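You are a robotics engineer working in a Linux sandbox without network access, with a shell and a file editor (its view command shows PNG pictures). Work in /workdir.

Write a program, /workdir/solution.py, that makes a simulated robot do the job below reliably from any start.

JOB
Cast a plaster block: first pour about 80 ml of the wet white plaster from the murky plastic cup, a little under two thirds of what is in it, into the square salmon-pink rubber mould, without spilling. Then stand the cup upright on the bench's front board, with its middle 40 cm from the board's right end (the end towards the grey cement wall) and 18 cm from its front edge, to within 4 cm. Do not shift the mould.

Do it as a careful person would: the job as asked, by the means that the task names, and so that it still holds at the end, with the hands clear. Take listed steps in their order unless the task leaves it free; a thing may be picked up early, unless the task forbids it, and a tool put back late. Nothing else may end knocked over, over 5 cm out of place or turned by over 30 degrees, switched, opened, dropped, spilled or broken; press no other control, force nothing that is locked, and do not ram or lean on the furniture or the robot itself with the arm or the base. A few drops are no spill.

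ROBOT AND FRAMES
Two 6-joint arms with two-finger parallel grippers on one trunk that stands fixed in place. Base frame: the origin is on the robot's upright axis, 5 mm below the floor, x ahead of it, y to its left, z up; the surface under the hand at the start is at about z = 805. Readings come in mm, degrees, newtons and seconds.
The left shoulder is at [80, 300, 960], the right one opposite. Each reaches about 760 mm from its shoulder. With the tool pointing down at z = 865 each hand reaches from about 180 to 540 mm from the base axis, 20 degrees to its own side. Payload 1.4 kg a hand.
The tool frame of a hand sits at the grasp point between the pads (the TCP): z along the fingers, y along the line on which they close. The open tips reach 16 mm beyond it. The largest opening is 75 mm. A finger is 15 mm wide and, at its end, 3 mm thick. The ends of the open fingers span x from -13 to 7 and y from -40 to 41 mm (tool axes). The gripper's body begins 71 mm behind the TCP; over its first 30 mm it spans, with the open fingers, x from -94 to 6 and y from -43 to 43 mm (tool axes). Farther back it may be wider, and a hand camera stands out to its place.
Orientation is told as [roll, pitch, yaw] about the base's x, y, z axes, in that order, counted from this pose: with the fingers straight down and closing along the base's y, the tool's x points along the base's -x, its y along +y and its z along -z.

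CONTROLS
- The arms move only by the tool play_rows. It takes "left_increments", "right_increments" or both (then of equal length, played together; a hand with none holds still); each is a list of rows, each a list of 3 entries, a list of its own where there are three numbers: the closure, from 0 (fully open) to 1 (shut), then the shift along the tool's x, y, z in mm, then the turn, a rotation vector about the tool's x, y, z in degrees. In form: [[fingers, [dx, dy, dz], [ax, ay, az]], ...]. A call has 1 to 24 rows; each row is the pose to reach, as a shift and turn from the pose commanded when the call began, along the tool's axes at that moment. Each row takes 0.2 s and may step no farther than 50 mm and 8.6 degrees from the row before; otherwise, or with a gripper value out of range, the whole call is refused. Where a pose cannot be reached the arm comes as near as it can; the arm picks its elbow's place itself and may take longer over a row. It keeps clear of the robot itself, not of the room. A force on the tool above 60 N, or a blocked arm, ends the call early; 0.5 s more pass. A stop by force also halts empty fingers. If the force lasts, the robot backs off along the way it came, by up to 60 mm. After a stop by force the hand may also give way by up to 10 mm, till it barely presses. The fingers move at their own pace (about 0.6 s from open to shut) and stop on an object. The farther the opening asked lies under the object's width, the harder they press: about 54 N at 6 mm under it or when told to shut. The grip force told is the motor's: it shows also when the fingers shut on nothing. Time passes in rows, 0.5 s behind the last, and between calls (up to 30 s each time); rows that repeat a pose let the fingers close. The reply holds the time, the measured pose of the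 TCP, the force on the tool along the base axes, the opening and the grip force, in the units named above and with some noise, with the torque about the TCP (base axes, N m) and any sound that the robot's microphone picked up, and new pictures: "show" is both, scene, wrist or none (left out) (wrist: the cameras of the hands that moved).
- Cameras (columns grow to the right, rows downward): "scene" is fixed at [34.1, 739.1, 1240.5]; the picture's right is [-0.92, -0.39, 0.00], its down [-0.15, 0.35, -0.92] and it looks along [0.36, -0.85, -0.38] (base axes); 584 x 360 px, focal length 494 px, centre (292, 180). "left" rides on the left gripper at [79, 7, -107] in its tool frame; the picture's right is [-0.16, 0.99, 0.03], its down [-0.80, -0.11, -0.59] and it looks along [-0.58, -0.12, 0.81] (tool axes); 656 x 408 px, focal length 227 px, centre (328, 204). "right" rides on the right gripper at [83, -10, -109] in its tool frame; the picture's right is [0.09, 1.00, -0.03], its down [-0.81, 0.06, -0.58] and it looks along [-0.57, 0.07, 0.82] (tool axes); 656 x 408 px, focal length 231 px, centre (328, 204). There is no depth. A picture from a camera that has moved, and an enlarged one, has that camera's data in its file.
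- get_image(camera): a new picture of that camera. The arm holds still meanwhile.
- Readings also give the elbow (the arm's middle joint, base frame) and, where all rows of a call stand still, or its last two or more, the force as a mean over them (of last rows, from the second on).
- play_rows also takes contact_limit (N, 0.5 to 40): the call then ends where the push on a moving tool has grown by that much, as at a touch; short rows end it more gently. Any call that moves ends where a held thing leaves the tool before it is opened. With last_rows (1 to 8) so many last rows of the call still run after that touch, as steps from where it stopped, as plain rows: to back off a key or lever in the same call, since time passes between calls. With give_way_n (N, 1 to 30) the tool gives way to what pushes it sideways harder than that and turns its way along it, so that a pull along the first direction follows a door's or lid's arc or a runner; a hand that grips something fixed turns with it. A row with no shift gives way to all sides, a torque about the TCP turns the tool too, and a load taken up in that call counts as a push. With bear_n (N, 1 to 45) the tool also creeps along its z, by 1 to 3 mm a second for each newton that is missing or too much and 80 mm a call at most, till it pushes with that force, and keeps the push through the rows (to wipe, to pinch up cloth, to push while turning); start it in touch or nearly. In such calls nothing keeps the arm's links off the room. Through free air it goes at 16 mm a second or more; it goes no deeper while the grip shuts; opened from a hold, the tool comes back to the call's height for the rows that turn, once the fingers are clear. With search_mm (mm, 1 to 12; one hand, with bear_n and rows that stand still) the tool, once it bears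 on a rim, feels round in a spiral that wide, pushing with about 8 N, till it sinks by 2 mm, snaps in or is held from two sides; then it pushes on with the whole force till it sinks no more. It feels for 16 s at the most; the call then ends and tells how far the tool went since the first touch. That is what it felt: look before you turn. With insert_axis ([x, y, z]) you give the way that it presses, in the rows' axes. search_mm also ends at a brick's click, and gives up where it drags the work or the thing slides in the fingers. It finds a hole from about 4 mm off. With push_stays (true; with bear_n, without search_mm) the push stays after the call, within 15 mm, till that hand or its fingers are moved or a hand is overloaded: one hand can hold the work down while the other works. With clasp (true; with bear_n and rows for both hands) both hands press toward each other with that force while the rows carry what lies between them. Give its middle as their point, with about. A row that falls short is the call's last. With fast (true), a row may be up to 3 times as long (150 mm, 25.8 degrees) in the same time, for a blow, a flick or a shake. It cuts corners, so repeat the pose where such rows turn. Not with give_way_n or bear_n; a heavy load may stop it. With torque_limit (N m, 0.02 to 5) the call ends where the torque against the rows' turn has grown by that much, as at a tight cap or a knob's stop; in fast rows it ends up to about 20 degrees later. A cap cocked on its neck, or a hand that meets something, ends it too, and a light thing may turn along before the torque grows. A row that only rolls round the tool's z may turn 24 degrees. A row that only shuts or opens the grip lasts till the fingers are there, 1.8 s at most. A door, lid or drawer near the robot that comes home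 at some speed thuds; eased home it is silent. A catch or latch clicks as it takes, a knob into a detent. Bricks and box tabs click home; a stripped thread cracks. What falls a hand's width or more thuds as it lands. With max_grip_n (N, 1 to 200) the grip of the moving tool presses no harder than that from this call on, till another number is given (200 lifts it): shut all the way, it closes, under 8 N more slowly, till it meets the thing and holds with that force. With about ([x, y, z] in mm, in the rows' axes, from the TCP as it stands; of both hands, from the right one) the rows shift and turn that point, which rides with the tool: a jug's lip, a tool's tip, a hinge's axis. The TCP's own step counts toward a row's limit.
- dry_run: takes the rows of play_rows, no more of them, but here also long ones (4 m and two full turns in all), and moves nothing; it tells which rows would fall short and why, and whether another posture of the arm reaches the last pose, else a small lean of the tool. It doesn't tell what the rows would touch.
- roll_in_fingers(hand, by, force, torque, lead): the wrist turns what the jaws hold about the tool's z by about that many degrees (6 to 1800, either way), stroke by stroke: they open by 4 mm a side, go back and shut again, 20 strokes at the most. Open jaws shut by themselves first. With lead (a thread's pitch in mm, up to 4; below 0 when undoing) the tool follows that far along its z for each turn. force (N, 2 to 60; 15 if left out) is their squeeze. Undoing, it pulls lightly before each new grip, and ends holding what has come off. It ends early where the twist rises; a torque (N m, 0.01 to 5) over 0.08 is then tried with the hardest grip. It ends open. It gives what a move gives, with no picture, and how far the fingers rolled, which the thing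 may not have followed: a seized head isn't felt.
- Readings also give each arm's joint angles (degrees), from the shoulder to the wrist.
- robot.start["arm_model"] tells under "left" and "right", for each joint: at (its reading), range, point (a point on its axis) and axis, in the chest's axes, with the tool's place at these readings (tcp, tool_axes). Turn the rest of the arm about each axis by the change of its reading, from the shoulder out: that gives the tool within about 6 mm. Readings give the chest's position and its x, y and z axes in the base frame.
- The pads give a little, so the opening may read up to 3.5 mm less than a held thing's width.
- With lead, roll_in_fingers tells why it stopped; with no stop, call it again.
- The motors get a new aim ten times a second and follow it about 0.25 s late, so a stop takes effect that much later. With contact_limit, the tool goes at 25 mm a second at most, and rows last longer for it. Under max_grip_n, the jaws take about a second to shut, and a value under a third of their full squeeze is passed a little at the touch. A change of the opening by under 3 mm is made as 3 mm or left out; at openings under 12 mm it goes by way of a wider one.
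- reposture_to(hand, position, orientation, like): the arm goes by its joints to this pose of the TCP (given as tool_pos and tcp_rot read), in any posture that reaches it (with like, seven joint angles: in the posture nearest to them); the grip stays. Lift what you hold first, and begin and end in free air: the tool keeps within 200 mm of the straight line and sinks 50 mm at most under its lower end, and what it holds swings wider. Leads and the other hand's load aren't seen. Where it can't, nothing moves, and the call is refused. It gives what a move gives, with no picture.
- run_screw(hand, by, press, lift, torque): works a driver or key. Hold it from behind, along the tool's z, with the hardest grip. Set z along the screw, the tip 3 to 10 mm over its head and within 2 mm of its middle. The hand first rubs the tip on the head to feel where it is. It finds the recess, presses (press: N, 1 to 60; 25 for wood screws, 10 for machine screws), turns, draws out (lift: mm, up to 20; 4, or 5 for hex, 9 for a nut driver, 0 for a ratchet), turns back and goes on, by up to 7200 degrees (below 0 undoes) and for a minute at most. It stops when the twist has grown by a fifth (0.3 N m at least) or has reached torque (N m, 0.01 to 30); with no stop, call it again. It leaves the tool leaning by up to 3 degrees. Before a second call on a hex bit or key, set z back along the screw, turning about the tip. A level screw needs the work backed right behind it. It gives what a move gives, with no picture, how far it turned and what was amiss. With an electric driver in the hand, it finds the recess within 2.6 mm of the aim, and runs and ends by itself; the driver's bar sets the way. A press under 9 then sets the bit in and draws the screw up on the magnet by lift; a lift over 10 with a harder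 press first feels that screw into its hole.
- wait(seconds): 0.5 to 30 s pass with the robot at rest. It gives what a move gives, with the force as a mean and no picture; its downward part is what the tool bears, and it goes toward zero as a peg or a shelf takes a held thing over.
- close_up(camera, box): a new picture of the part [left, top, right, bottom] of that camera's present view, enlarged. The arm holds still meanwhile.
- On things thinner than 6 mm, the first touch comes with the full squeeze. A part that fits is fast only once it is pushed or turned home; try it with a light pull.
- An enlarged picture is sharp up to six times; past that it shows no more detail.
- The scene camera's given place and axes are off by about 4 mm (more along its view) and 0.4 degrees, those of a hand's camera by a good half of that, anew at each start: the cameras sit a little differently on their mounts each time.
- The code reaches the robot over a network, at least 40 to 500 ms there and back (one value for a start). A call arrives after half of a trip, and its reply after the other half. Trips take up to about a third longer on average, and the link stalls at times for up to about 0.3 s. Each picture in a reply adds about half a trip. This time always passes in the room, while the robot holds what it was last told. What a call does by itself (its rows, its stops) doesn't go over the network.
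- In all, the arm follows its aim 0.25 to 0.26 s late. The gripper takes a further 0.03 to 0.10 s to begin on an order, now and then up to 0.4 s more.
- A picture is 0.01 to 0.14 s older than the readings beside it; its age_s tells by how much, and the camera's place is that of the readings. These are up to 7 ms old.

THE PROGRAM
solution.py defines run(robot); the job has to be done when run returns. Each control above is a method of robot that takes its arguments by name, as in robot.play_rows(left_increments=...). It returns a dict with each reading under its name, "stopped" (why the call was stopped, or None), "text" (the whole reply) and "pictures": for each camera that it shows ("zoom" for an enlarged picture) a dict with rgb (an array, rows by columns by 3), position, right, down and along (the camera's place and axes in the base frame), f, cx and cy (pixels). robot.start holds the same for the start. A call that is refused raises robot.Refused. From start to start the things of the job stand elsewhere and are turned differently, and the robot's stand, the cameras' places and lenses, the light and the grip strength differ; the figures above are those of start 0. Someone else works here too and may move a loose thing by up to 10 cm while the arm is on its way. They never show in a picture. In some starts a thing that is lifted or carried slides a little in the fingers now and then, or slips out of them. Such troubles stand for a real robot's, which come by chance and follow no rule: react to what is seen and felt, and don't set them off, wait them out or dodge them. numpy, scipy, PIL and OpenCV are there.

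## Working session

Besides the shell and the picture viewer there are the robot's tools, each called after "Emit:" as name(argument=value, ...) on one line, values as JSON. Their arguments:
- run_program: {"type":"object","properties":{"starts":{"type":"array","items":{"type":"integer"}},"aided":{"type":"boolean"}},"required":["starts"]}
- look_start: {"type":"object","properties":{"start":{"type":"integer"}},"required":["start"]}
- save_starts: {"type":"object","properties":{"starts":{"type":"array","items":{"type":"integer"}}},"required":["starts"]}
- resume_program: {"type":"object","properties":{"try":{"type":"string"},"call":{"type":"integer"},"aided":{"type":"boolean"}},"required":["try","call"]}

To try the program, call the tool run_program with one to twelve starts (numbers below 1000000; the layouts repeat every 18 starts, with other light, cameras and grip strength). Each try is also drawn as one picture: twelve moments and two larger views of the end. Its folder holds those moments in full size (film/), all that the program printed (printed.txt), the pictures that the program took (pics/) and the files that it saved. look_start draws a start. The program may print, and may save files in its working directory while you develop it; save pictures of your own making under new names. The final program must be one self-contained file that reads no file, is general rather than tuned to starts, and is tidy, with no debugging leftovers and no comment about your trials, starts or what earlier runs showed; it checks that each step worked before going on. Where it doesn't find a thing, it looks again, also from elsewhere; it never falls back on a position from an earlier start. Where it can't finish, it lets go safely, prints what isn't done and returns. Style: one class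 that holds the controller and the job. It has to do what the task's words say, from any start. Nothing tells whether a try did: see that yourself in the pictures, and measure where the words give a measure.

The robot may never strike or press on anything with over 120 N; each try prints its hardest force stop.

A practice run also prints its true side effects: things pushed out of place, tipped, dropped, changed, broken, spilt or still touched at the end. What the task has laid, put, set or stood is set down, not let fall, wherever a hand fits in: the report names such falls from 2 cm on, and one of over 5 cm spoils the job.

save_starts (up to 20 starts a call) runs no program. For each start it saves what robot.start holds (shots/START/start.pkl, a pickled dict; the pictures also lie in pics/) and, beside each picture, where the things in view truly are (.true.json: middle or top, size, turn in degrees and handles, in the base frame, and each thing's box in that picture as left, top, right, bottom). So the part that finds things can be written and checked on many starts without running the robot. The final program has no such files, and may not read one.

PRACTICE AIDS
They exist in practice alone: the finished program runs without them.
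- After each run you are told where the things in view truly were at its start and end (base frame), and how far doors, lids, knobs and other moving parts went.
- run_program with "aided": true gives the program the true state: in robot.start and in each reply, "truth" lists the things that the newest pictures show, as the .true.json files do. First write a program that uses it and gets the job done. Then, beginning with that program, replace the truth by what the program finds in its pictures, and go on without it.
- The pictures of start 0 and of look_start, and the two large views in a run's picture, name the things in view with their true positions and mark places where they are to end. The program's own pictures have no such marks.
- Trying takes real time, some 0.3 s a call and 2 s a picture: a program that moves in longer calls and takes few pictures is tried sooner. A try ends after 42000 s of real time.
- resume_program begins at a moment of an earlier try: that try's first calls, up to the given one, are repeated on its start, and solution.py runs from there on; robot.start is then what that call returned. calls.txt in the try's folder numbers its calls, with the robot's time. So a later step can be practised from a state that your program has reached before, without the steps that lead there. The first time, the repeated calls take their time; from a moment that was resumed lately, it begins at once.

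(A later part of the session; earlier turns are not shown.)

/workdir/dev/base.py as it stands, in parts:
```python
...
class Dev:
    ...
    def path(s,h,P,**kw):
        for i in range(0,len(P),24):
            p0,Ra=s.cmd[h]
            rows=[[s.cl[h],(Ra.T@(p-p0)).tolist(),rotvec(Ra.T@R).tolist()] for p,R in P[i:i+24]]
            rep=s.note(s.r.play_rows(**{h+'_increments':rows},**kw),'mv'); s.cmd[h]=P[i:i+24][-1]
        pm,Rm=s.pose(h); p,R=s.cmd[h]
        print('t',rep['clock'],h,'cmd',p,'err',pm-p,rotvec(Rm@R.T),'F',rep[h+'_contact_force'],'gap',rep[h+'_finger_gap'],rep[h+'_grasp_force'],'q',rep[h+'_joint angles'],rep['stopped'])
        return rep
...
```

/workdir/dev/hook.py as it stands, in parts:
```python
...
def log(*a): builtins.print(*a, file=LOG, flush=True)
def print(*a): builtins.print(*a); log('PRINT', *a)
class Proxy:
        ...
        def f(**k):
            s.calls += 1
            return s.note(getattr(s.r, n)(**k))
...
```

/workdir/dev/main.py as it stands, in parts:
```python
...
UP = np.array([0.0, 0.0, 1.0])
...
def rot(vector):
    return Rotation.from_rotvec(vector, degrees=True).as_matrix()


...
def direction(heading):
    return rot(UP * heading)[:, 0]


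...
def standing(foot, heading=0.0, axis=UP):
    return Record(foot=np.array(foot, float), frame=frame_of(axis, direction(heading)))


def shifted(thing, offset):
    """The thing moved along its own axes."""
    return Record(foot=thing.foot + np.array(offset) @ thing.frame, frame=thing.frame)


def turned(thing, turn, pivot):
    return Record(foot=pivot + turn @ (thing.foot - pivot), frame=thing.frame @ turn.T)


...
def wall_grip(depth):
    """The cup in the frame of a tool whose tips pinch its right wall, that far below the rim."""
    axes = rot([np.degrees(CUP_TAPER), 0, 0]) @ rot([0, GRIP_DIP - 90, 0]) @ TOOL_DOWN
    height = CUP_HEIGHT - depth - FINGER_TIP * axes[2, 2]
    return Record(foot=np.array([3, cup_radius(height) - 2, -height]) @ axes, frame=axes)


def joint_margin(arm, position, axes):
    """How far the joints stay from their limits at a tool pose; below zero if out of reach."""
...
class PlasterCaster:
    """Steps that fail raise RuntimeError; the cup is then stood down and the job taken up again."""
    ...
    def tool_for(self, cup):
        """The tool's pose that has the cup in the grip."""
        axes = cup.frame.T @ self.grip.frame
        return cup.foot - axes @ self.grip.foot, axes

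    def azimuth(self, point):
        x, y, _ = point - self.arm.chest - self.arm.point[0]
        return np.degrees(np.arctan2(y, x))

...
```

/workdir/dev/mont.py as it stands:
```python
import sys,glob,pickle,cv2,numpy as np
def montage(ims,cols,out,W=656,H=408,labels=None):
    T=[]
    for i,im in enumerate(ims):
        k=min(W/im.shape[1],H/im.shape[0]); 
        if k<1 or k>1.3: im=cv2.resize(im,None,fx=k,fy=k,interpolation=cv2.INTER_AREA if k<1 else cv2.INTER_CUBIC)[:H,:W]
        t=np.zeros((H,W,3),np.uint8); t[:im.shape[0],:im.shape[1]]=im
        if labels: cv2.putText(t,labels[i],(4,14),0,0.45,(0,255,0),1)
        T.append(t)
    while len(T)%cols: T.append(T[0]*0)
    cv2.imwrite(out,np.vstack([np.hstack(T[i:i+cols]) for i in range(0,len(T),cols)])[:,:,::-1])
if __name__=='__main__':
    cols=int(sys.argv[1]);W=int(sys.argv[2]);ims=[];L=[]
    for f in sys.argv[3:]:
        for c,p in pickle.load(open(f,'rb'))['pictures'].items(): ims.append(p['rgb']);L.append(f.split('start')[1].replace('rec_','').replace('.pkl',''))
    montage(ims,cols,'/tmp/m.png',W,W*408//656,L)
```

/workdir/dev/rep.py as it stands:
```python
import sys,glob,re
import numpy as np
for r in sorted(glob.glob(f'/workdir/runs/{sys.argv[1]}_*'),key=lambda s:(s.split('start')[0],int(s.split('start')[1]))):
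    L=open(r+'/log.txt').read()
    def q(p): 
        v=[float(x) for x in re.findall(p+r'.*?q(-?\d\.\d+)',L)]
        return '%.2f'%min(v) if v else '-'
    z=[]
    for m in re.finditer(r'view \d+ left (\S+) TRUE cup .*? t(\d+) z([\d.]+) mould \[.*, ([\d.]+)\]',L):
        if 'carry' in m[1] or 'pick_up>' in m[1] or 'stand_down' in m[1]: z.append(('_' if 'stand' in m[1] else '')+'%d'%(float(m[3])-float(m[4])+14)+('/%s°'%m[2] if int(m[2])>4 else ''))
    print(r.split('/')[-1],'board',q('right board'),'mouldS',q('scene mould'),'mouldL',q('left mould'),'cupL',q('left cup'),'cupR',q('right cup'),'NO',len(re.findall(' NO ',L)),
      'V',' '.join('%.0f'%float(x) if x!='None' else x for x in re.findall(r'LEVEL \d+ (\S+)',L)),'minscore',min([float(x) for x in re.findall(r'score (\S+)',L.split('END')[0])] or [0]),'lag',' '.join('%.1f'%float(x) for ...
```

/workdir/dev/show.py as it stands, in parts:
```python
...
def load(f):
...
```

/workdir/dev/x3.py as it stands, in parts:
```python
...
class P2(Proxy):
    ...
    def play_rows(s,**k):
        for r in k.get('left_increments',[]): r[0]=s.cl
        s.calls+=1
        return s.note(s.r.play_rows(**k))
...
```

```bash
cd /workdir/dev && python3 rep.py 017 | grep -v '^  ' | cut -c1-200; grep -h 'LEVEL\|PRINT\|FIT.* NO' ../runs/017_start7/log.txt | cut -c1-160; grep -h 'LEVEL' ../runs/018_start9/log.txt; for r in ../runs/018_*; do grep 'go_to_lookout' $r/log.txt | tail -1 | sed -e 's/.*lead/lead/' | cut -c1-60; done; grep -h 'GRIP\|PRINT\|view.*left.*watch' ../runs/018_start3/log.txt | cut -c1-170 | head -30
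```

```text
017_start1 board 1.82 mouldS 1.07 mouldL 1.17 cupL 0.29 cupR 0.34 NO 233 V 124 124 minscore 2.85 lag  
017_start6 board 1.65 mouldS 0.88 mouldL 1.28 cupL 1.20 cupR 1.79 NO 0 V 123 124 123 125 122 122 75 47 43 43 42 minscore 2.5 lag 4.5 5.2 4.9 
017_start7 board 1.94 mouldS 1.06 mouldL 1.19 cupL 0.47 cupR 0.45 NO 11 V 124 123 57 43 45 45 45 45 minscore 2.42 lag 1.8 2.4 
017_start11 board 1.81 mouldS 0.94 mouldL 1.23 cupL 1.72 cupR 1.84 NO 0 V 123 125 75 49 44 47 45 minscore 2.53 lag 5.5 6.3 5.8 
017_start12 board 1.76 mouldS 0.83 mouldL 1.21 cupL 1.66 cupR 1.64 NO 0 V 124 129 74 49 52 52 minscore 2.35 lag 4.2 4.2 
017_start13 board 1.81 mouldS 0.97 mouldL 1.14 cupL 1.46 cupR 1.65 NO 0 V 124 123 72 51 44 46 46 minscore 2.34 lag 5.5 5.7 5.3 
017_start14 board 1.76 mouldS 0.97 mouldL 1.19 cupL 1.61 cupR 1.87 NO 0 V 124 123 70 46 52 53 minscore 2.42 lag 4.9 5.5 
017_start15 board 1.76 mouldS 1.08 mouldL 1.25 cupL 1.60 cupR 1.75 NO 0 V 124 123 68 44 48 46 minscore 2.55 lag 4.1 3.9 
017_start16 board 1.66 mouldS 0.92 mouldL 1.23 cupL 0.70 cupR 1.51 NO 5 V 124 123 124 122 124 123 73 47 43 47 minscore 2.16 lag 5.4 5.7 5.0 
017_start17 board 1.80 mouldS 0.91 mouldL 1.20 cupL 1.01 cupR 1.64 NO 2 V 123 123 122 122 122 122 72 51 42 45 43 minscore 2.49 lag 5.0 5.7 5.4 
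  LEVEL 12 123.77889821893038 score 3.10 level 59.0 tilt 0.0 range 10 175
  LEVEL 13 122.96936624634219 score 2.60 level 58.7 tilt 0.0 range 10 175
  LEVEL 25 57.49813639234051 score 2.53 level 31.4 tilt 26.4 range 26 127
  LEVEL 29 43.49052836357706 score 2.42 level 24.8 tilt 27.1 range 18 61
  FIT 37 right cup NO q0.51 [ 493.9 -157.3  780.7] d [-12.3   4.   -8.4] turn [0.1 0.9 0. ] tilt 1.5
PRINT Starting afresh: the cup is not to be seen at its place.
  FIT 41 left cup NO q0.47 [482.  -78.7 820.8] d [ 7.  -8.7 20.8] turn [-2.   3.6  0. ] tilt 4.2
  FIT 42 right cup NO q0.51 [507.  -76.4 805.5] d [ 2.  13.6  5.5] turn [5.3 1.4 0. ] tilt 5.4
  FIT 43 right cup NO q0.45 [ 543.8 -110.8  815.1] d [-1.2  4.2 15.1] turn [ 2.1 -1.1  0. ] tilt 2.4
  FIT 44 left cup NO q0.71 [ 482.8 -198.1  796.9] d [-12.2  16.9  -3.1] turn [ 0.  2. -0.] tilt 2.0
  FIT 45 right cup NO q0.89 [ 473.8 -165.8  789.6] d [  3.8  29.2 -10.4] turn [-1.6  0.9 -0. ] tilt 1.9
  FIT 49 left cup NO q0.55 [577.6 -57.4 820.6] d [ -7.4 -12.4  20.6] turn [-2.4 -0.  -0. ] tilt 2.4
  FIT 50 right cup NO q0.50 [554.4 -62.2 786.7] d [ 14.4  -2.2 -13.3] turn [ 0.2 -0.3  0. ] tilt 0.4
  FIT 51 left cup NO q0.79 [ 295.9 -304.6  786.8] d [-14.1  10.4 -13.2] turn [-0.2  3.1 -0. ] tilt 3.1
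  FIT 52 right cup NO q0.66 [ 335.3 -307.8  805.7] d [35.3 -7.8  5.7] turn [-2.4 -6.4  0.1] tilt 6.9
  FIT 54 right cup NO q0.69 [ 460.6 -176.5  834.5] d [-14.   12.6  20.4] turn [ 0.9 -1.6  0. ] tilt 6.5
  LEVEL 55 44.617704318946636 score 3.06 level 25.7 tilt 0.0 range 10 175
  LEVEL 56 44.617704318946636 score 2.65 level 25.7 tilt 0.0 range 10 175
PRINT Poured 79 ml; the cup stands at its place.
  LEVEL 63 45.24066977396704 score 2.83 level 26.0 tilt 0.0 range 5 175
  LEVEL 64 44.617704318946636 score 3.05 level 25.7 tilt 0.0 range 5 175
  LEVEL 12 123.77889821893038 score 3.20 level 59.0 tilt 0.0 range 10 175
  LEVEL 13 128.65298422748748 score 2.54 level 60.8 tilt 0.0 range 10 175
  LEVEL 24 66.16272818453858 score 2.57 level 35.3 tilt 26.4 range 29 130
  LEVEL 28 45.935783868985546 score 2.71 level 26.0 tilt 26.3 range 21 70
  LEVEL 37 49.01792131634184 score 2.99 level 27.8 tilt 0.0 range 5 175
  LEVEL 38 47.75501212635424 score 3.06 level 27.2 tilt 0.0 range 5 175
lead [ 0.9 -1.3  4.7] [-0.6 -0.5 -0.1] F [4.6, -2.0, 0.5] ga
lead [-2.5 -0.6  5.6] [-0.5  0.2  0.1] F [6.7, -2.8, 3.1] ga
lead [-2.  -0.1  3.1] [-0.3 -0.1  0.3] F [0.0, -1.5, -0.7] g
lead [-2.   1.4  2.3] [-0.3 -0.1  0.1] F [6.2, -3.0, 3.2] ga
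lead [-2.3  0.7  2.5] [-0.4 -0.   0.1] F [5.7, -2.3, 1.1] ga
lead [-2.7  1.4  2.7] [-0.4 -0.2  0.4] F [5.6, -2.8, 3.1] ga
 view 16 left pick_up>check_grip>watch_grip TRUE cup [359.0, 23.0, 853.0] t1 z810.0 mould [493.0, 315.0, 812.0]
  GRIP tcp in cup [ -3.5 -26.7  75.4] rot [-0.2 -0.4 -0. ] gap 8.0 t 49.0 pick_up>check_grip>watch_grip tilt 0
 view 18 left pour>go_over_mould>carry>check_grip>watch_grip TRUE cup [392.0, 72.0, 844.0] t3 z798.0 mould [493.0, 315.0, 812.0]
  GRIP tcp in cup [ -7.8 -30.2  85.9] rot [ 0.5  2.6 -0. ] gap 5.1 t 54.5 pour>go_over_mould>carry>check_grip>watch_grip tilt 0
 view 19 left pour>go_over_mould>carry>check_grip>watch_grip TRUE cup [407.0, 126.0, 850.0] t0 z807.0 mould [493.0, 315.0, 812.0]
  GRIP tcp in cup [ -8.4 -30.   85.6] rot [ 0.6  2.4 -0. ] gap 5.1 t 57.7 pour>go_over_mould>carry>check_grip>watch_grip tilt 0
 view 20 left pour>go_over_mould>carry>check_grip>watch_grip TRUE cup [430.0, 181.0, 852.0] t0 z809.0 mould [493.0, 315.0, 812.0]
  GRIP tcp in cup [ -8.3 -29.9  85.6] rot [ 0.4  2.9 -0. ] gap 5.1 t 60.7 pour>go_over_mould>carry>check_grip>watch_grip tilt 0
 view 22 left pour>check_grip>watch_grip TRUE cup [489.0, 268.0, 880.0] t24 z822.0 mould [493.0, 315.0, 812.0]
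  GRIP tcp in cup [-10.6 -31.1  91.2] rot [-0.2  5.3 -0. ] gap 4.5 t 69.9 pour>check_grip>watch_grip tilt 26
PRINT Starting afresh: the cup has slid in the fingers.
 view 38 left pick_up>check_grip>watch_grip TRUE cup [436.0, 176.0, 851.0] t0 z808.0 mould [493.0, 315.0, 812.0]
  GRIP tcp in cup [ -2.8 -26.7  74.6] rot [-0.2  0.5  0. ] gap 9.3 t 139.1 pick_up>check_grip>watch_grip tilt 0
 view 41 left pour>check_grip>watch_grip TRUE cup [492.0, 268.0, 881.0] t25 z823.0 mould [493.0, 315.0, 812.0]
  GRIP tcp in cup [ -4.2 -27.8  75.6] rot [ 0.2  4.6 -0. ] gap 8.0 t 149.8 pour>check_grip>watch_grip tilt 26
 view 42 left pour>watch_grip TRUE cup [493.0, 266.0, 886.0] t62 z825.0 mould [493.0, 315.0, 812.0]
  GRIP tcp in cup [ -4.4 -27.6  75.7] rot [-0.1  4.8 -0. ] gap 7.7 t 162.6 pour>watch_grip tilt 63
 view 43 left pour>watch_grip TRUE cup [485.0, 267.0, 882.0] t28 z823.0 mould [493.0, 315.0, 812.0]
  GRIP tcp in cup [ -4.1 -27.7  75.9] rot [-0.1  5.1 -0. ] gap 7.7 t 168.8 pour>watch_grip tilt 26
 view 45 left pour>check_grip>watch_grip TRUE cup [485.0, 267.0, 882.0] t28 z823.0 mould [493.0, 315.0, 812.0]
  GRIP tcp in cup [ -4.  -27.7  75.8] rot [-0.   5.3 -0. ] gap 7.7 t 168.8 pour>check_grip>watch_grip tilt 26
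 view 46 left pour>watch_grip TRUE cup [490.0, 269.0, 879.0] t69 z821.0 mould [493.0, 315.0, 812.0]
  GRIP tcp in cup [ -4.  -27.8  76.4] rot [-0.4  5.  -0. ] gap 7.7 t 181.1 pour>watch_grip tilt 71
 view 47 left pour>watch_grip TRUE cup [487.0, 268.0, 884.0] t28 z825.0 mould [493.0, 315.0, 812.0]
  GRIP tcp in cup [ -4.  -27.4  76.3] rot [-0.4  5.2 -0. ] gap 7.4 t 187.7 pour>watch_grip tilt 26
 view 48 left put_in_place>check_grip>watch_grip TRUE cup [484.0, 168.0, 852.0] t4 z806.0 mould [493.0, 315.0, 812.0]
  GRIP tcp in cup [ -5.2 -27.3  77.5] rot [-0.6  9.  -0. ] gap 6.7 t 201.5 put_in_place>check_grip>watch_grip tilt 0
 view 49 left put_in_place>carry>check_grip>watch_grip TRUE cup [476.0, 119.0, 848.0] t1 z805.0 mould [493.0, 315.0, 812.0]
  GRIP tcp in cup [ -5.3 -27.6  76.8] rot [-0.3  9.3 -0. ] gap 6.7 t 204.8 put_in_place>carry>check_grip>watch_grip tilt 0
 view 50 left put_in_place>carry>check_grip>watch_grip TRUE cup [472.0, 61.0, 851.0] t1 z808.0 mould [493.0, 315.0, 812.0]
```

```bash
cd /workdir/dev && grep -A70 'view 29 ' ../runs/017_start7/log.txt | sed -e 's/^mv [0-9]* t [0-9.]* //' -e 's/put_in_place>//' -e 's/  */ /g' -e 's/\[ /[/g' -e 's/>settle//' -e 's/mould \[.*//' | cut -c1-170 | head -64; python3 show.py '017_start7' '.' 5 360 260 n 30:45
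```

```text
 view 29 left pour>watch_grip TRUE cup [451.0, 196.0, 902.0] t29 z848.0 
 FIT 29 left cup ok q1.82 [451.9 167.3 872.9] d [0.3 0.2 -0.4] turn [0.4 -0.5 -0. ] tilt 28.6
 GRIP tcp in cup [-1.7 -30. 80.6] rot [0.1 16.9 -0.1] gap 5.4 t 115.9 pour>watch_grip tilt 26
 LEVEL 29 43.49052836357706 score 2.42 level 24.8 tilt 27.1 range 18 61
POUR 67.71687630675913 43.49052836357706 2.384577036892452
l leave_mould>tip [451.5 174.7 949.2] err [-2.9 -0.6 4.9] [-0.2 -0.5 -0.4] F [3.3, -0.5, 2.3] gap 5.4 31.2 tilt 0.0
l leave_mould>hover [452.4 75.8 939.3] err [-2.7 4.8 -3.6] [0.4 0.3 0.5] F [-4.7, 3.1, -2.2] gap 5.4 31.9 tilt 0.0
l hover [461.2 65.4 911.6] err [3. -2.9 4.4] [-0.1 -0.5 -0.2] F [0.7, -0.7, 1.3] gap 5.4 31.3 tilt 0.0
l hover [457.7 67. 906.2] err [-0.5 -1.3 -1. ] [0. 0.2 -0.5] F [-1.9, 1.8, -0.1] gap 5.4 31.4 tilt 0.0
 view 30 left check_grip>watch_grip TRUE cup [477.0, 105.0, 858.0] t1 z814.0 
 FIT 30 left cup ok q1.59 [479.4 87.2 825.6] d [-0.2 0.4 0.3] turn [-0.2 0. -0. ] tilt 6.5
 GRIP tcp in cup [-1.3 -30.5 80.2] rot [0.3 16.9 -0.1] gap 5.4 t 126.9 check_grip>watch_grip tilt 0
l carry>hover [458.6 18.8 904.6] err [0.1 1.9 -2.2] [-0.2 0. 0.1] F [-4.7, 4.3, -1.9] gap 5.4 31.4 tilt 0.0
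 view 31 left carry>check_grip>watch_grip TRUE cup [482.0, 57.0, 856.0] t1 z813.0 
 FIT 31 left cup ok q1.59 [482.4 36.8 824.6] d [0.2 -0.4 0.5] turn [0.1 -0.1 0. ] tilt 6.6
 GRIP tcp in cup [-1.8 -30.2 79.8] rot [0.3 17. -0.1] gap 5.4 t 130.1 carry>check_grip>watch_grip tilt 0
l carry>hover [459.6 -33.2 907.2] err [0.6 0.2 0.8] [-0.2 -0.2 0.1] F [-4.9, 4.1, -1.4] gap 5.4 31.5 tilt 0.0
 view 32 left carry>check_grip>watch_grip TRUE cup [486.0, 5.0, 858.0] t1 z815.0 
 FIT 32 left cup ok q1.58 [485. -17.5 827. ] d [-0.1 -0.1 -0.3] turn [-0. 0. -0.] tilt 6.8
 GRIP tcp in cup [-1.7 -30.1 80.1] rot [0.3 16.9 -0.1] gap 5.4 t 133.3 carry>check_grip>watch_grip tilt 0
l carry>hover [460.1 -84.4 907.3] err [0.2 -0. 0.6] [0.1 0.1 0. ] F [-4.7, 5.1, -2.0] gap 5.4 31.2 tilt 0.0
 view 33 left carry>check_grip>watch_grip TRUE cup [489.0, -46.0, 857.0] t1 z814.0 
 FIT 33 left cup ok q1.62 [486. -70. 827.] d [-0.2 0.3 0. ] turn [0.1 -0. -0. ] tilt 6.4
 GRIP tcp in cup [-1.4 -30.1 80.1] rot [0.2 16.9 -0.1] gap 5.4 t 136.4 carry>check_grip>watch_grip tilt 0
l carry>hover [461.3 -136.1 907.1] err [0. -0.4 0.4] [-0.3 -0.3 0.2] F [-9.1, 10.3, -3.4] gap 5.4 31.7 tilt 0.0
 view 34 left carry>check_grip>watch_grip TRUE cup [493.0, -98.0, 856.0] t1 z813.0 
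 FIT 34 left cup ok q1.54 [489.1 -124.2 827. ] d [0.5 -0.3 0.1] turn [0. 0. -0.] tilt 6.9
 GRIP tcp in cup [-2.1 -30.2 80.1] rot [0.2 16.9 -0.1] gap 5.4 t 139.6 carry>check_grip>watch_grip tilt 0
l carry>hover [460.1 -179.2 906.6] err [-1.9 7.5 -0. ] [0.2 -0.1 -0.1] F [-2.3, 3.0, 0.3] gap 5.4 31.1 tilt 0.0
l carry>hover [458.3 -181.4 906.3] err [-3.7 5.3 -0.3] [0.1 -0.1 -0.4] F [-2.0, 1.2, -0.2] gap 5.4 31.5 tilt 0.0
l carry>hover [458.3 -181.4 906.5] err [-3.7 5.3 -0.1] [0.1 -0.1 -0.4] F [-1.5, 2.1, -0.5] gap 5.4 31.5 tilt 0.0
l carry>hover [459.2 -180.5 905.5] err [-2.8 6.2 -1.1] [0.1 0. -0.1] F [-0.9, 2.1, 0.3] gap 5.4 31.6 tilt 0.0
l carry>hover [459.2 -180.4 905.5] err [-2.8 6.3 -1.1] [0.1 0. -0.1] F [-0.3, 1.5, -0.3] gap 5.4 31.0 tilt 0.0
l carry>hover [459.4 -179.9 903.9] err [-2.6 6.8 -2.7] [0. 0.3 0.5] F [-1.4, 1.9, 1.0] gap 5.4 30.9 tilt 0.0
 view 35 left carry>check_grip>watch_grip TRUE cup [478.0, -141.0, 849.0] t1 z805.0 
 FIT 35 left cup ok q1.53 [486.9 -169.1 823.4] d [-0.1 -0.1 -0.1] turn [-0.2 -0. 0. ] tilt 6.6
 GRIP tcp in cup [-1.8 -30.3 80.2] rot [0.3 17. -0.1] gap 5.4 t 147.9 carry>check_grip>watch_grip tilt 0
l stand_down>hover [459.5 -179.9 903.9] err [-2.8 7.3 0.2] [-0.2 0.2 0.4] F [-1.7, 1.3, 0.0] gap 5.4 31.6 tilt 0.0
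l stand_down>hover [463.5 -178. 905.2] err [1.2 9.2 1.5] [-0.2 -0.2 0.5] F [0.4, 0.7, -1.5] gap 5.4 30.7 tilt 0.0
l stand_down>hover [461. -180.2 903.9] err [-1.3 7. 0.2] [-0. -0.3 0. ] F [-0.7, 1.4, 0.2] gap 5.4 31.7 tilt 0.0
l stand_down>hover [460.8 -181.2 904.3] err [-1.5 6. 0.6] [-0.1 -0.4 -0.2] F [-0.2, -0.3, -0.1] gap 5.4 31.6 tilt 0.0
l stand_down>hover [460.8 -181. 903.3] err [-1.5 6.2 -0.4] [0. -0.3 -0.2] F [1.0, -0.2, 0.6] gap 5.4 31.3 tilt 0.0
l stand_down>hover [460.4 -180.5 901.5] err [-1.9 6.7 -2.2] [0.1 -0.1 -0.2] F [2.1, -1.9, -2.0] gap 5.4 31.6 tilt 0.0
l stand_down [460.8 -181.2 900.5] err [0.2 -0.3 3. ] [-0.1 -0.1 -0.1] F [0.5, 0.1, -0.2] gap 5.4 31.6 tilt 0.0
l stand_down [461.3 -183.7 894.4] err [0.3 -2.1 -2.1] [-0.2 -0.4 0. ] F [5.9, -6.5, 1.6] gap 5.4 31.6 tilt 0.0
l stand_down [460.4 -184.8 894.1] err [-1.1 -0.7 3.7] [-0.2 -0.1 0. ] F [5.7, -8.2, 2.5] gap 5.4 31.7 tilt 0.0
l stand_down [461. -185. 893.5] err [0.4 0.2 3.4] [-0.1 -0.1 -0. ] F [1.1, -1.3, 1.1] gap 5.4 31.4 tilt 0.0
 view 36 left stand_down TRUE cup [465.0, -161.0, 838.0] t1 z795.0 
l stand_down>set_fingers [459.5 -185.2 881.9] err [-1.5 -0.2 -11.6] [0.6 0.4 0.2] F [2.3, -4.4, -0.3] gap 37.5 0.0 tilt 0.0
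l withdraw [459.8 -185.1 909.2] err [0.3 0.1 -37.7] [-1. -0.7 0. ] F [-2.5, 3.6, 0.0] gap 37.5 0.0 tilt 0.0
l withdraw>go_to_lookout [458.4 -184.7 912.9] err [108.4 -374.7 -82.1] [-12.6 -39.1 -48.5] F [-0.9, 1.6, -0.6] gap 75.0 0.0 tilt 0.0
 view 37 right put_in_place TRUE cup [465.0, -162.0, 838.0] t0 z795.0 
 FIT 37 right cup NO q0.51 [493.9 -157.3 780.7] d [-12.3 4. -8.4] turn [0.1 0.9 0. ] tilt 1.5
PRINT Starting afresh: the cup is not to be seen at its place.
l let_go>withdraw [459.4 -180.4 913.8] err [1. 4.3 -64.1] [0.4 0.3 0.4] F [0.2, 0.3, -1.1] gap 75.0 0.1 tilt 0.0
l let_go>withdraw>go_to_lookout [459.2 -180.1 913.8] err [109.2 -370.1 -81.2] [-12.2 -38.6 -48.5] F [0.8, 0.1, 0.0] gap 75.0 0.1 tilt 0.0
l pick_up>find>go_to_lookout [450.5 -177. 903.1] err [100.5 -367. -91.9] [-11.2 -36.1 -48.7] F [1.1, -1.7, -5.4] gap 75.0 0.0 tilt 0.0
 view 38 scene pick_up>find>search TRUE cup [470.0, -155.0, 838.0] t0 z795.0 
 view 39 left pick_up>find>search TRUE cup [470.0, -155.0, 838.0] t0 z795.0 
 view 40 right pick_up>find>search TRUE cup [470.0, -155.0, 838.0] t0 z795.0 
 view 41 left pick_up>find>search TRUE cup [470.0, -155.0, 838.0] t0 z795.0 
 FIT 41 left cup NO q0.47 [482. -78.7 820.8] d [7. -8.7 20.8] turn [-2. 3.6 0. ] tilt 4.2
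 view 42 right pick_up>find>search TRUE cup [470.0, -155.0, 838.0] t0 z795.0 
 FIT 42 right cup NO q0.51 [507. -76.4 805.5] d [2. 13.6 5.5] turn [5.3 1.4 0. ] tilt 5.4
15
```

View /tmp/m.png

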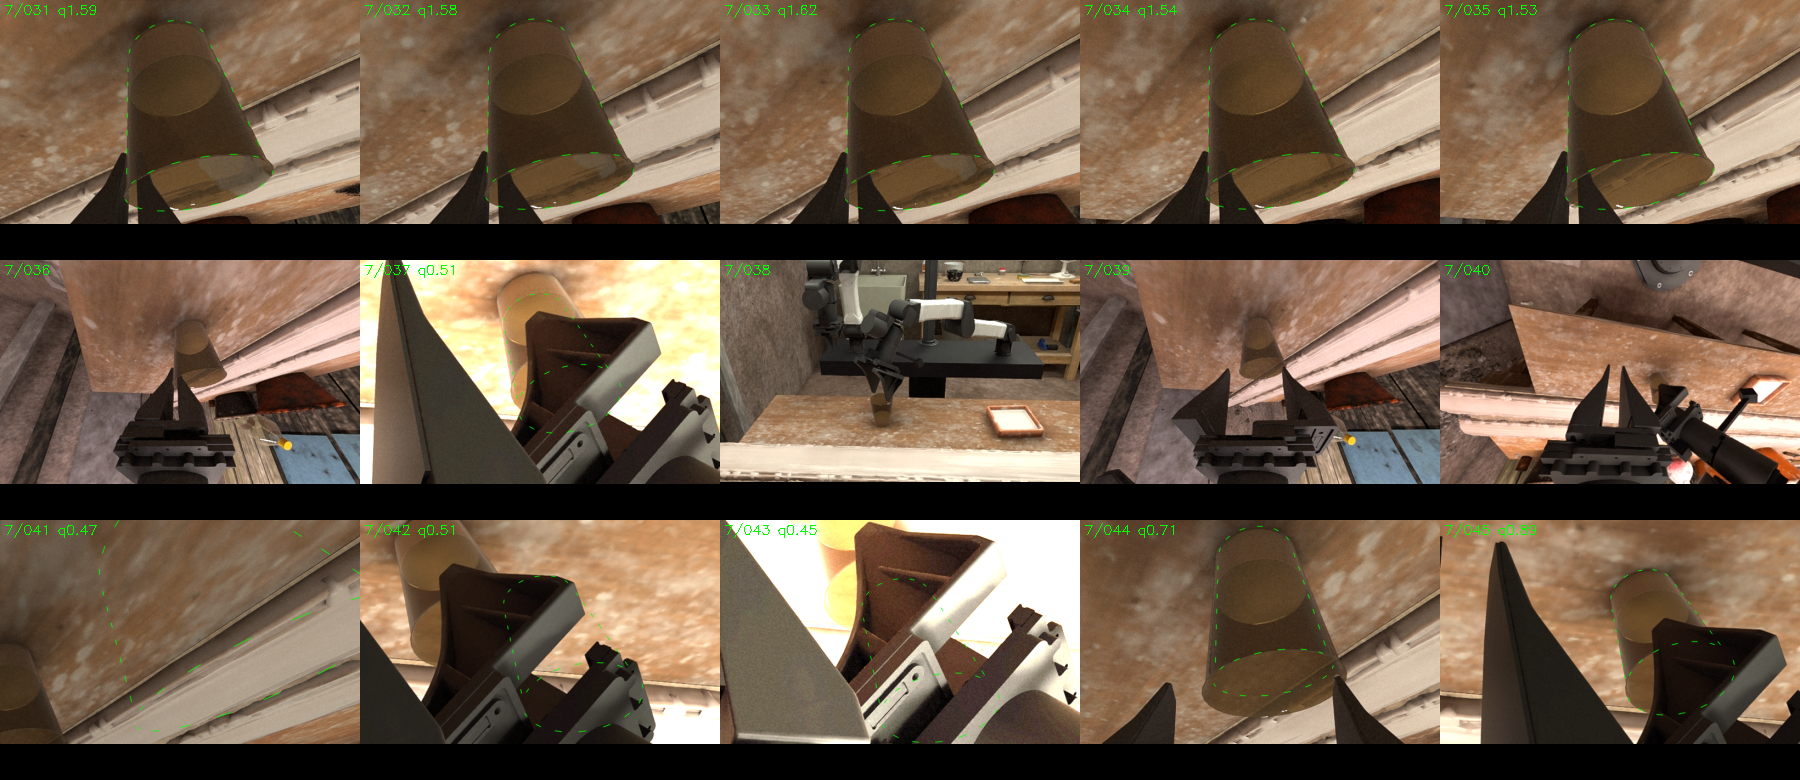

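```bash
cd /workdir/dev && python3 - <<'E'
import pickle
for n in (30,33,34,35,36,37,39,47,53,55):
    d=pickle.load(open(f'../runs/017_start7/v_{n:03d}.pkl','rb'));l=d['last']
    print(n,d['where'],l['left_tool_pos'],l['left_tcp_rot'],l['left_joint angles'],l['left_elbow'],'R',l['right_tool_pos'],l['right_contact_force'])
s=pickle.load(open('../shots/7/start.pkl','rb'));print(s['arm_model']['left'])
print(l.keys())
E
grep '^mv' ../runs/017_start7/log.txt | sed -n '48,85p' | cut -c1-150
cat > /workdir/solution.py <<'E'
def run(robot):
    print(robot.start['text'][-900:])
    r=robot.play_rows(left_increments=[[1,[0,-3,3],[0,0,0]],[1,[0,-6,6],[0,0,0]]])
    print(r['text'])
E
```

```text
30 put_in_place>check_grip>watch_grip [457.7, 67.0, 906.2] [5.6, -38.1, -32.0] [32.5, 20.1, 0.0, 103.7, 18.2, 95.8, 0.4] [153.2, 241.0, 1208.1] R [322.0, -319.7, 998.2] [3.0, 0.9, 0.9]
33 put_in_place>carry>check_grip>watch_grip [460.1, -84.4, 907.3] [5.9, -38.1, -45.9] [45.6, 40.6, 0.0, 71.8, 29.5, 95.7, -0.3] [194.0, 163.1, 1159.9] R [322.0, -319.7, 998.2] [4.3, -0.3, 1.4]
34 put_in_place>carry>check_grip>watch_grip [461.3, -136.1, 907.1] [5.9, -38.7, -49.4] [49.0, 50.9, 0.0, 54.0, 36.3, 95.7, -0.3] [207.0, 129.9, 1127.1] R [322.0, -319.7, 998.2] [3.5, 0.8, 0.9]
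35 put_in_place>carry>check_grip>watch_grip [459.4, -179.9, 903.9] [5.6, -38.1, -52.2] [51.6, 71.0, 0.0, 15.7, 55.1, 95.2, -0.5] [227.0, 89.0, 1046.0] R [322.0, -319.7, 998.2] [3.5, -0.4, 2.1]
36 put_in_place>stand_down [461.0, -185.0, 893.5] [6.3, -38.9, -53.4] [51.9, 68.2, 0.0, 24.4, 48.4, 95.4, -1.2] [224.1, 91.0, 1058.0] R [322.0, -319.7, 998.2] [3.1, 0.3, 1.4]
37 put_in_place [458.4, -184.7, 912.9] [6.1, -39.4, -52.8] [52.1, 70.3, 0.0, 15.7, 54.5, 95.6, -0.6] [225.2, 88.0, 1049.0] R [322.0, -319.7, 998.2] [3.6, 0.9, 1.5]
39 pick_up>find>search [450.5, -177.0, 903.1] [5.9, -36.2, -52.4] [52.2, 71.9, 0.0, 13.3, 58.5, 95.7, -0.2] [226.0, 85.7, 1042.1] R [322.0, -319.7, 998.2] [3.6, 0.0, 1.8]
47 pick_up>find>search [453.4, -178.6, 930.2] [6.4, -39.0, -53.1] [52.2, 69.5, 0.0, 13.1, 58.3, 95.8, -0.7] [224.0, 89.1, 1052.9] R [321.9, -319.7, 998.2] [3.9, 1.9, 2.5]
53 pick_up>find>search [453.4, -178.6, 930.2] [6.4, -39.0, -53.1] [52.2, 69.5, 0.0, 13.1, 58.3, 95.8, -0.7] [224.0, 89.1, 1052.9] R [321.9, -319.7, 998.2] [3.9, 1.9, 2.5]
55 pick_up [405.7, -147.0, 938.7] [8.3, -54.2, -55.8] [54.5, 30.8, 0.0, 89.8, 5.2, 97.2, -0.8] [149.8, 174.2, 1187.1] R [321.9, -319.6, 998.2] [3.5, 0.1, 2.3]
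{'at': [-0.29, 26.58, 0.0, 93.52, 59.51, 89.62, -0.31], 'range': [[-148.0, 173.0], [-88.0, 118.0], [0.0, 0.0], [2.0, 175.0], [-88.0, 88.0], [2.0, 178.0], [-118.0, 118.0]], 'point': [[60.0, 300.0, -40.9], [80.0, 300.1, 0.0], [80.0, 300.1, 0.0], [198.1, 300.7, 236.1], [440.2, 301.9, 165.2], [480.2, 302.1, 91.4], [440.9, 301.7, 55.9]], 'axis': [[0.0, 0.0, -1.0], [-0.005, 1.0, 0.0], [0.0, 0.0, 0.0], [-0.005, 1.0, 0.0], [-0.005, 1.0, 0.0], [1.0, 0.005, 0.0068], [-0.0069, 0.0065, 1.0]], 'slides': [False, False, False, False, False, False, False], 'tcp': [397.8, 300.9, -75.4], 'tool_axes': [[-1.0, 0.0005, -0.0069], [0.0005, 1.0, -0.0065], [0.0069, -0.0065, -1.0]]}
dict_keys(['stopped', 'clock', 'left_tool_pos', 'left_tcp_rot', 'left_contact_force', 'left_torque', 'left_finger_gap', 'left_grasp_force', 'left_joint angles', 'left_elbow', 'right_tool_pos', 'right_tcp_rot', 'right_contact_force', 'right_torque', 'right_finger_gap', 'right_grasp_force', 'right_joint angles', 'right_elbow', "left joints allow a turn about the tool's z of", 'chest position', 'chest axes', 'truth'])
mv 114 t 144.7 l put_in_place>carry>hover>settle [ 458.3 -181.4  906.5] err [-3.7  5.3 -0.1] [ 0.1 -0.1 -0.4] F [-1.5, 2.1, -0.5] gap 5.4 31.5 tilt 0.
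mv 115 t 145.8 l put_in_place>carry>hover>settle [ 459.2 -180.5  905.5] err [-2.8  6.2 -1.1] [ 0.1  0.  -0.1] F [-0.9, 2.1, 0.3] gap 5.4 31.6 tilt 0.0
mv 116 t 146.8 l put_in_place>carry>hover>settle [ 459.2 -180.4  905.5] err [-2.8  6.3 -1.1] [ 0.1  0.  -0.1] F [-0.3, 1.5, -0.3] gap 5.4 31.0 tilt 0.
mv 117 t 147.9 l put_in_place>carry>hover>settle [ 459.4 -179.9  903.9] err [-2.6  6.8 -2.7] [0.  0.3 0.5] F [-1.4, 1.9, 1.0] gap 5.4 30.9 tilt 0.0
mv 120 t 150.0 l put_in_place>stand_down>hover>settle [ 459.5 -179.9  903.9] err [-2.8  7.3  0.2] [-0.2  0.2  0.4] F [-1.7, 1.3, 0.0] gap 5.4 31.6 til
mv 121 t 151.0 l put_in_place>stand_down>hover>settle [ 463.5 -178.   905.2] err [1.2 9.2 1.5] [-0.2 -0.2  0.5] F [0.4, 0.7, -1.5] gap 5.4 30.7 tilt 0
mv 122 t 152.1 l put_in_place>stand_down>hover>settle [ 461.  -180.2  903.9] err [-1.3  7.   0.2] [-0.  -0.3  0. ] F [-0.7, 1.4, 0.2] gap 5.4 31.7 til
mv 123 t 153.1 l put_in_place>stand_down>hover>settle [ 460.8 -181.2  904.3] err [-1.5  6.   0.6] [-0.1 -0.4 -0.2] F [-0.2, -0.3, -0.1] gap 5.4 31.6 t
mv 124 t 154.1 l put_in_place>stand_down>hover>settle [ 460.8 -181.   903.3] err [-1.5  6.2 -0.4] [ 0.  -0.3 -0.2] F [1.0, -0.2, 0.6] gap 5.4 31.3 til
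mv 125 t 155.2 l put_in_place>stand_down>hover>settle [ 460.4 -180.5  901.5] err [-1.9  6.7 -2.2] [ 0.1 -0.1 -0.2] F [2.1, -1.9, -2.0] gap 5.4 31.6 ti
mv 126 t 156.2 l put_in_place>stand_down [ 460.8 -181.2  900.5] err [ 0.2 -0.3  3. ] [-0.1 -0.1 -0.1] F [0.5, 0.1, -0.2] gap 5.4 31.6 tilt 0.0
mv 127 t 157.2 l put_in_place>stand_down [ 461.3 -183.7  894.4] err [ 0.3 -2.1 -2.1] [-0.2 -0.4  0. ] F [5.9, -6.5, 1.6] gap 5.4 31.6 tilt 0.0
mv 128 t 158.3 l put_in_place>stand_down [ 460.4 -184.8  894.1] err [-1.1 -0.7  3.7] [-0.2 -0.1  0. ] F [5.7, -8.2, 2.5] gap 5.4 31.7 tilt 0.0
mv 129 t 159.3 l put_in_place>stand_down [ 461.  -185.   893.5] err [0.4 0.2 3.4] [-0.1 -0.1 -0. ] F [1.1, -1.3, 1.1] gap 5.4 31.4 tilt 0.0
mv 131 t 162.1 l put_in_place>stand_down>set_fingers [ 459.5 -185.2  881.9] err [ -1.5  -0.2 -11.6] [0.6 0.4 0.2] F [2.3, -4.4, -0.3] gap 37.5 0.0 til
mv 132 t 163.5 l put_in_place>withdraw [ 459.8 -185.1  909.2] err [  0.3   0.1 -37.7] [-1.  -0.7  0. ] F [-2.5, 3.6, 0.0] gap 37.5 0.0 tilt 0.0
mv 133 t 165.1 l put_in_place>withdraw>go_to_lookout [ 458.4 -184.7  912.9] err [ 108.4 -374.7  -82.1] [-12.6 -39.1 -48.5] F [-0.9, 1.6, -0.6] gap 75.
mv 136 t 167.8 l let_go>withdraw [ 459.4 -180.4  913.8] err [  1.    4.3 -64.1] [0.4 0.3 0.4] F [0.2, 0.3, -1.1] gap 75.0 0.1 tilt 0.0
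mv 137 t 168.9 l let_go>withdraw>go_to_lookout [ 459.2 -180.1  913.8] err [ 109.2 -370.1  -81.2] [-12.2 -38.6 -48.5] F [0.8, 0.1, 0.0] gap 75.0 0.1 ti
mv 138 t 169.9 l pick_up>find>go_to_lookout [ 450.5 -177.   903.1] err [ 100.5 -367.   -91.9] [-11.2 -36.1 -48.7] F [1.1, -1.7, -5.4] gap 75.0 0.0 til
mv 152 t 180.5 l pick_up>find>go_to_lookout [ 453.4 -178.6  930.2] err [ 163.4 -258.6  -64.8] [-12.3 -38.8 -48.8] F [-0.8, -0.3, -1.3] gap 75.0 0.1 ti
mv 168 t 193.4 l pick_up>settle [ 405.7 -147.   938.7] err [ 2.   1.  -3.8] [0.5 0.5 0.1] F [6.9, -8.1, 0.8] gap 39.9 0.1 tilt 0.0
mv 171 t 197.1 l pick_up>settle [ 436.2 -188.2  944.7] err [ 0.9  1.3 13.1] [-1.3 -1.1  0.1] F [0.9, 0.5, -0.1] gap 36.9 0.1 tilt 0.0
mv 172 t 198.1 l pick_up>settle [ 435.4 -190.1  929.7] err [ 0.1 -0.6 -1.9] [ 0.1  0.1 -0. ] F [-5.1, 6.2, -0.2] gap 36.9 0.1 tilt 0.0
mv 175 t 201.8 l pick_up>settle [ 436.1 -194.2  895.6] err [ 1.  -0.8  5.4] [ 0.1  0.  -0.1] F [-1.0, 2.9, 1.4] gap 36.9 0.0 tilt 0.0
mv 176 t 202.9 l pick_up>settle [ 434.7 -193.8  890.2] err [-0.4 -0.4  0. ] [-0.  -0.  -0.1] F [0.8, 0.1, 2.0] gap 36.9 0.0 tilt 0.0
mv 179 t 205.0 l pick_up>settle [ 433.9 -192.9  885.3] err [ 1.2 -2.9 -4.1] [-0.3 -0.3 -0.1] F [7.1, -8.2, 0.2] gap 36.9 0.5 tilt 0.0
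mv 180 t 206.0 l pick_up>settle [ 431.1 -188.8  881.2] err [-1.6  1.2 -8.2] [ 0.4  0.2 -0.1] F [-0.6, 2.7, 0.4] gap 36.9 0.3 tilt 0.0
mv 181 t 207.3 l pick_up>settle [ 431.2 -186.3  880.4] err [-1.5  3.7 -9. ] [ 1.1  0.8 -0. ] F [0.1, 0.7, -2.7] gap 36.9 0.0 tilt 0.0
mv 182 t 208.5 l pick_up>settle [ 432.8 -189.7  890.5] err [0.1 0.3 1.1] [0.2 0.1 0.1] F [2.3, -3.7, -1.8] gap 36.9 0.1 tilt 0.0
mv 185 t 212.6 l pick_up>set_fingers [ 432.8 -190.   892. ] err [ 0.  -0.3  1.5] [-0.4 -0.2  0.1] F [2.8, -2.7, 0.2] gap 9.3 38.6 tilt 0.0
mv 186 t 213.9 l pick_up>hover>settle [ 428.7 -185.2  896.4] err [ 0.3  0.9 -6.4] [0.6 0.6 0.1] F [3.2, -5.3, -3.5] gap 9.0 38.0 tilt 0.0
mv 187 t 214.9 l pick_up>hover>settle [ 426.9 -186.2  904.5] err [-1.5 -0.1  1.7] [0.2 0.2 0. ] F [3.3, -4.4, -1.2] gap 9.0 37.9 tilt 0.0
mv 190 t 217.6 l put_in_place>carry>hover>settle [ 463.4 -190.4  915. ] err [-3.2 -1.3 11.3] [-1.1 -0.5 -0.1] F [-8.6, 11.1, -1.4] gap 9.0 38.1 tilt 0
mv 191 t 218.8 l put_in_place>carry>hover>settle [ 467.9 -188.9  905.8] err [1.3 0.2 2.1] [-0.2  0.2 -0. ] F [-4.8, 4.5, -0.8] gap 9.0 37.8 tilt 0.0
mv 194 t 221.0 l put_in_place>stand_down>hover>settle [ 467.5 -189.9  902.1] err [ 1.4 -1.2 -2. ] [-0.1  0.2 -0.1] F [2.2, -2.4, 0.4] gap 9.0 37.7 til
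mv 195 t 222.0 l put_in_place>stand_down [ 466.6 -188.9  898.2] err [-1.1  1.4  0.1] [0.2 0.1 0. ] F [-0.3, 0.6, 0.1] gap 9.0 37.8 tilt 0.0
mv 196 t 223.0 l put_in_place>stand_down [ 467.  -189.6  897.9] err [ 0.2 -0.3  3.7] [-0.2 -0.2 -0. ] F [-3.3, 3.8, -0.3] gap 9.0 38.2 tilt 0.0
```

```bash
cd /workdir/dev && cat > /tmp/r.py <<'E'
import pickle,sys
sys.path.insert(0,'/workdir/dev')
from main import *
class R: pass
r=R(); r.start=pickle.load(open('../shots/7/start.pkl','rb'))
p=PlasterCaster(r)
for goal in [(520,-150),(502,-148),(462,-165),(514,-80),(493,-113)]:
  for lean,dz,off in ((2,795,0),(6.5,815,15),(6.5,830,25)):
    g=np.array([*goal,dz],float); az=p.azimuth(g); g[1]-=off
    site=standing(g,az,rot(np.cross(direction(az),UP)*lean)@UP)
    out=[]
    for turn in (-10,0,5,10,15,20):
        w=wall_grip(19); T=rot([0,turn,0]); piv=UP*10
        p.grip=turned(w,T,piv)
        pos,ax=p.tool_for(shifted(site,UP*12))
        out.append('%4.0f(%.0f)'%(joint_margin(p.arm,pos,ax),np.degrees(np.arcsin(-ax[2,2]))))
    print(goal,lean,dz,*out)
E
python3 /tmp/r.py
cat > /workdir/solution.py <<'E'
def run(robot):
    def go(rows):
        r=robot.play_rows(left_increments=rows)
        print(r['stopped'], r['left_tool_pos'], r['left_tcp_rot'], r['left_joint angles'], repr(r['text'].split('chest axes')[1][55:]), [k for k in r if 'left' not in k and 'right' not in k])
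    go([[0,[-20*i,0,-8*i],[0,0,0]] for i in range(1,20)])
    go([[0,[0,0,0],[0,0,0]]]*2)
    go([[0,[-5*i,0,0],[0,0,0]] for i in range(1,3)])
    go([[0,[-5*i,0,0],[0,0,0]] for i in range(1,3)])
    go([[0,[10*i,0,0],[0,0,0]] for i in range(1,6)])
    go([[0,[10*i,0,0],[0,0,0]] for i in range(1,6)])
E
```

```text
(520, -150) 2 795   22(49)   59(39)   68(34)   70(29)   70(24)   60(19)
(520, -150) 6.5 815   35(44)   63(34)   70(29)   71(24)   65(19)   55(14)
(520, -150) 6.5 830   -1(44)   57(34)   67(29)   71(24)   69(19)   59(14)
(502, -148) 2 795   40(49)   66(39)   71(34)   73(29)   67(24)   57(19)
(502, -148) 6.5 815   47(44)   70(34)   73(29)   73(24)   63(19)   53(14)
(502, -148) 6.5 830   37(44)   64(34)   73(29)   74(24)   66(19)   56(14)
(462, -165) 2 795   51(49)   72(39)   74(34)   75(29)   65(24)   55(19)
(462, -165) 6.5 815   56(44)   74(34)   76(29)   71(24)   60(19)   51(14)
(462, -165) 6.5 830   47(44)   70(34)   76(29)   75(24)   64(19)   54(14)
(514, -80) 2 795   62(49)   77(39)   79(34)   72(29)   62(24)   52(19)
(514, -80) 6.5 815   67(44)   78(34)   77(29)   67(24)   57(19)   47(14)
(514, -80) 6.5 830   62(44)   78(34)   78(29)   71(24)   61(19)   51(14)
(493, -113) 2 795   60(49)   75(39)   78(34)   73(29)   63(24)   53(19)
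(493, -113) 6.5 815   64(44)   78(34)   78(29)   68(24)   58(19)   48(14)
(493, -113) 6.5 830   58(44)   77(34)   78(29)   72(24)   62(19)   52(14)
```

Emit:
run_program(starts=[7], aided=true)

```text
start 7: the program ran to its end; ended at 9 s after 6 calls; force stops 0; side effects: none; picture: runs/019_start7/film.png
truly, at the start (base frame, mm): murky plastic cup middle [415.0, -101.0, 838.0], turned -157.0 degrees; square block mould middle [464.0, 239.0, 809.0], turned -175.0 degrees; right of the front board top [462.0, -279.0, 795.0], turned -90.0 degrees; front cornice mould middle [662.0, 376.0, 811.0], turned -90.0 degrees; back cornice mould middle [822.0, 376.0, 811.0], turned -90.0 degrees
truly, at the end (base frame, mm): murky plastic cup middle [415.0, -101.0, 838.0], turned -157.0 degrees; square block mould middle [464.0, 239.0, 809.0], turned -175.0 degrees; right of the front board top [462.0, -279.0, 795.0], turned -90.0 degrees; front cornice mould middle [662.0, 376.0, 811.0], turned -90.0 degrees; back cornice mould middle [822.0, 376.0, 811.0], turned -90.0 degrees
None [524.8, 301.6, 926.2] [-0.4, -7.0, -0.1] [-0.3, 53.7, 0.0, 37.7, 81.6, 89.5, -0.4] '' ['stopped', 'text', 'clock', 'chest position', 'chest axes', 'truth', 'pictures']
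None [525.5, 301.7, 926.3] [-0.4, -7.1, -0.1] [-0.3, 53.9, 0.0, 37.4, 81.6, 89.5, -0.4] '' ['stopped', 'text', 'clock', 'chest position', 'chest axes', 'truth', 'pictures']
None [530.8, 302.2, 925.3] [-0.4, -7.9, 0.0] [-0.4, 54.9, 0.0, 35.7, 81.5, 89.5, -0.4] '' ['stopped', 'text', 'clock', 'chest position', 'chest axes', 'truth', 'pictures']
None [532.8, 302.2, 924.8] [-0.4, -8.1, 0.0] [-0.4, 55.3, 0.0, 35.1, 81.5, 89.5, -0.4] '' ['stopped', 'text', 'clock', 'chest position', 'chest axes', 'truth', 'pictures']
None [455.9, 300.7, 917.6] [-0.4, -0.5, -0.1] [-0.2, 38.8, 0.0, 66.6, 74.1, 89.6, -0.3] '' ['stopped', 'text', 'clock', 'chest position', 'chest axes', 'truth', 'pictures']
None [405.8, 300.4, 918.2] [-0.4, -0.6, -0.1] [-0.2, 26.5, 0.0, 85.7, 67.2, 89.6, -0.3] '' ['stopped', 'text', 'clock', 'chest position', 'chest axes', 'truth', 'pictures']
```

```bash
cd /workdir/dev && python3 - <<'E'
import re,glob
import numpy as np
for r in sorted(glob.glob('../runs/018_*')):
    out=[];mx=0
    for l in open(r+'/log.txt'):
        if l.startswith('mv'):
            v=[np.array(x.replace(',',' ').split(),float) for x in re.findall(r'\[(.*?)\]',l)]
            mx=max(mx,np.linalg.norm(v[3]))
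            if 'stand_down' in l: out.append('%s%.0f/%.0f/%.0fN'%('O' if 'set_f' in l else 'H' if 'hover' in l else '',v[0][2],v[3][2],v[5][2]))
    print(r[-7:],'max lead %.0f'%mx,*out)
E
```

```text
start10 max lead 27 H891/3/1N 888/2/1N 888/-2/2N 885/-3/2N 882/-4/2N 881/-8/2N 881/-12/3N 881/-16/4N 881/-20/7N 881/-23/8N O875/-17/3N
start13 max lead 27 H872/8/1N H873/15/-1N H877/18/-4N 877/14/-1N 876/12/-0N 872/11/-1N 871/8/0N 871/4/1N 871/0/2N 870/-3/4N 870/-7/5N O870/-7/-0N
start16 max lead 27 H882/1/-1N 883/-3/2N 879/-3/1N 875/-3/0N 872/-4/1N 872/-9/2N 873/-13/4N 872/-16/3N 872/-21/5N 872/-24/6N O865/-17/4N
_start3 max lead 23 H904/6/1N H893/6/-0N 890/4/1N 885/5/-0N 881/5/-0N 880/2/2N 880/-2/2N O881/-3/1N H877/2/0N H877/3/-0N 877/-1/1N 876/-4/2N 876/-8/2N 876/-12/3N 876/-16/3N 876/-20/4N O871/-15/2N
_start7 max lead 30 H904/2/-1N 901/2/-1N 898/1/-0N 898/-3/2N 893/-2/0N 892/-5/1N 892/-10/2N O889/-6/1N
_start9 max lead 25 H900/2/-2N 899/-1/1N 896/-2/1N 893/-2/2N 889/-3/2N 888/-5/2N 888/-9/2N 888/-14/2N O885/-10/2N
```

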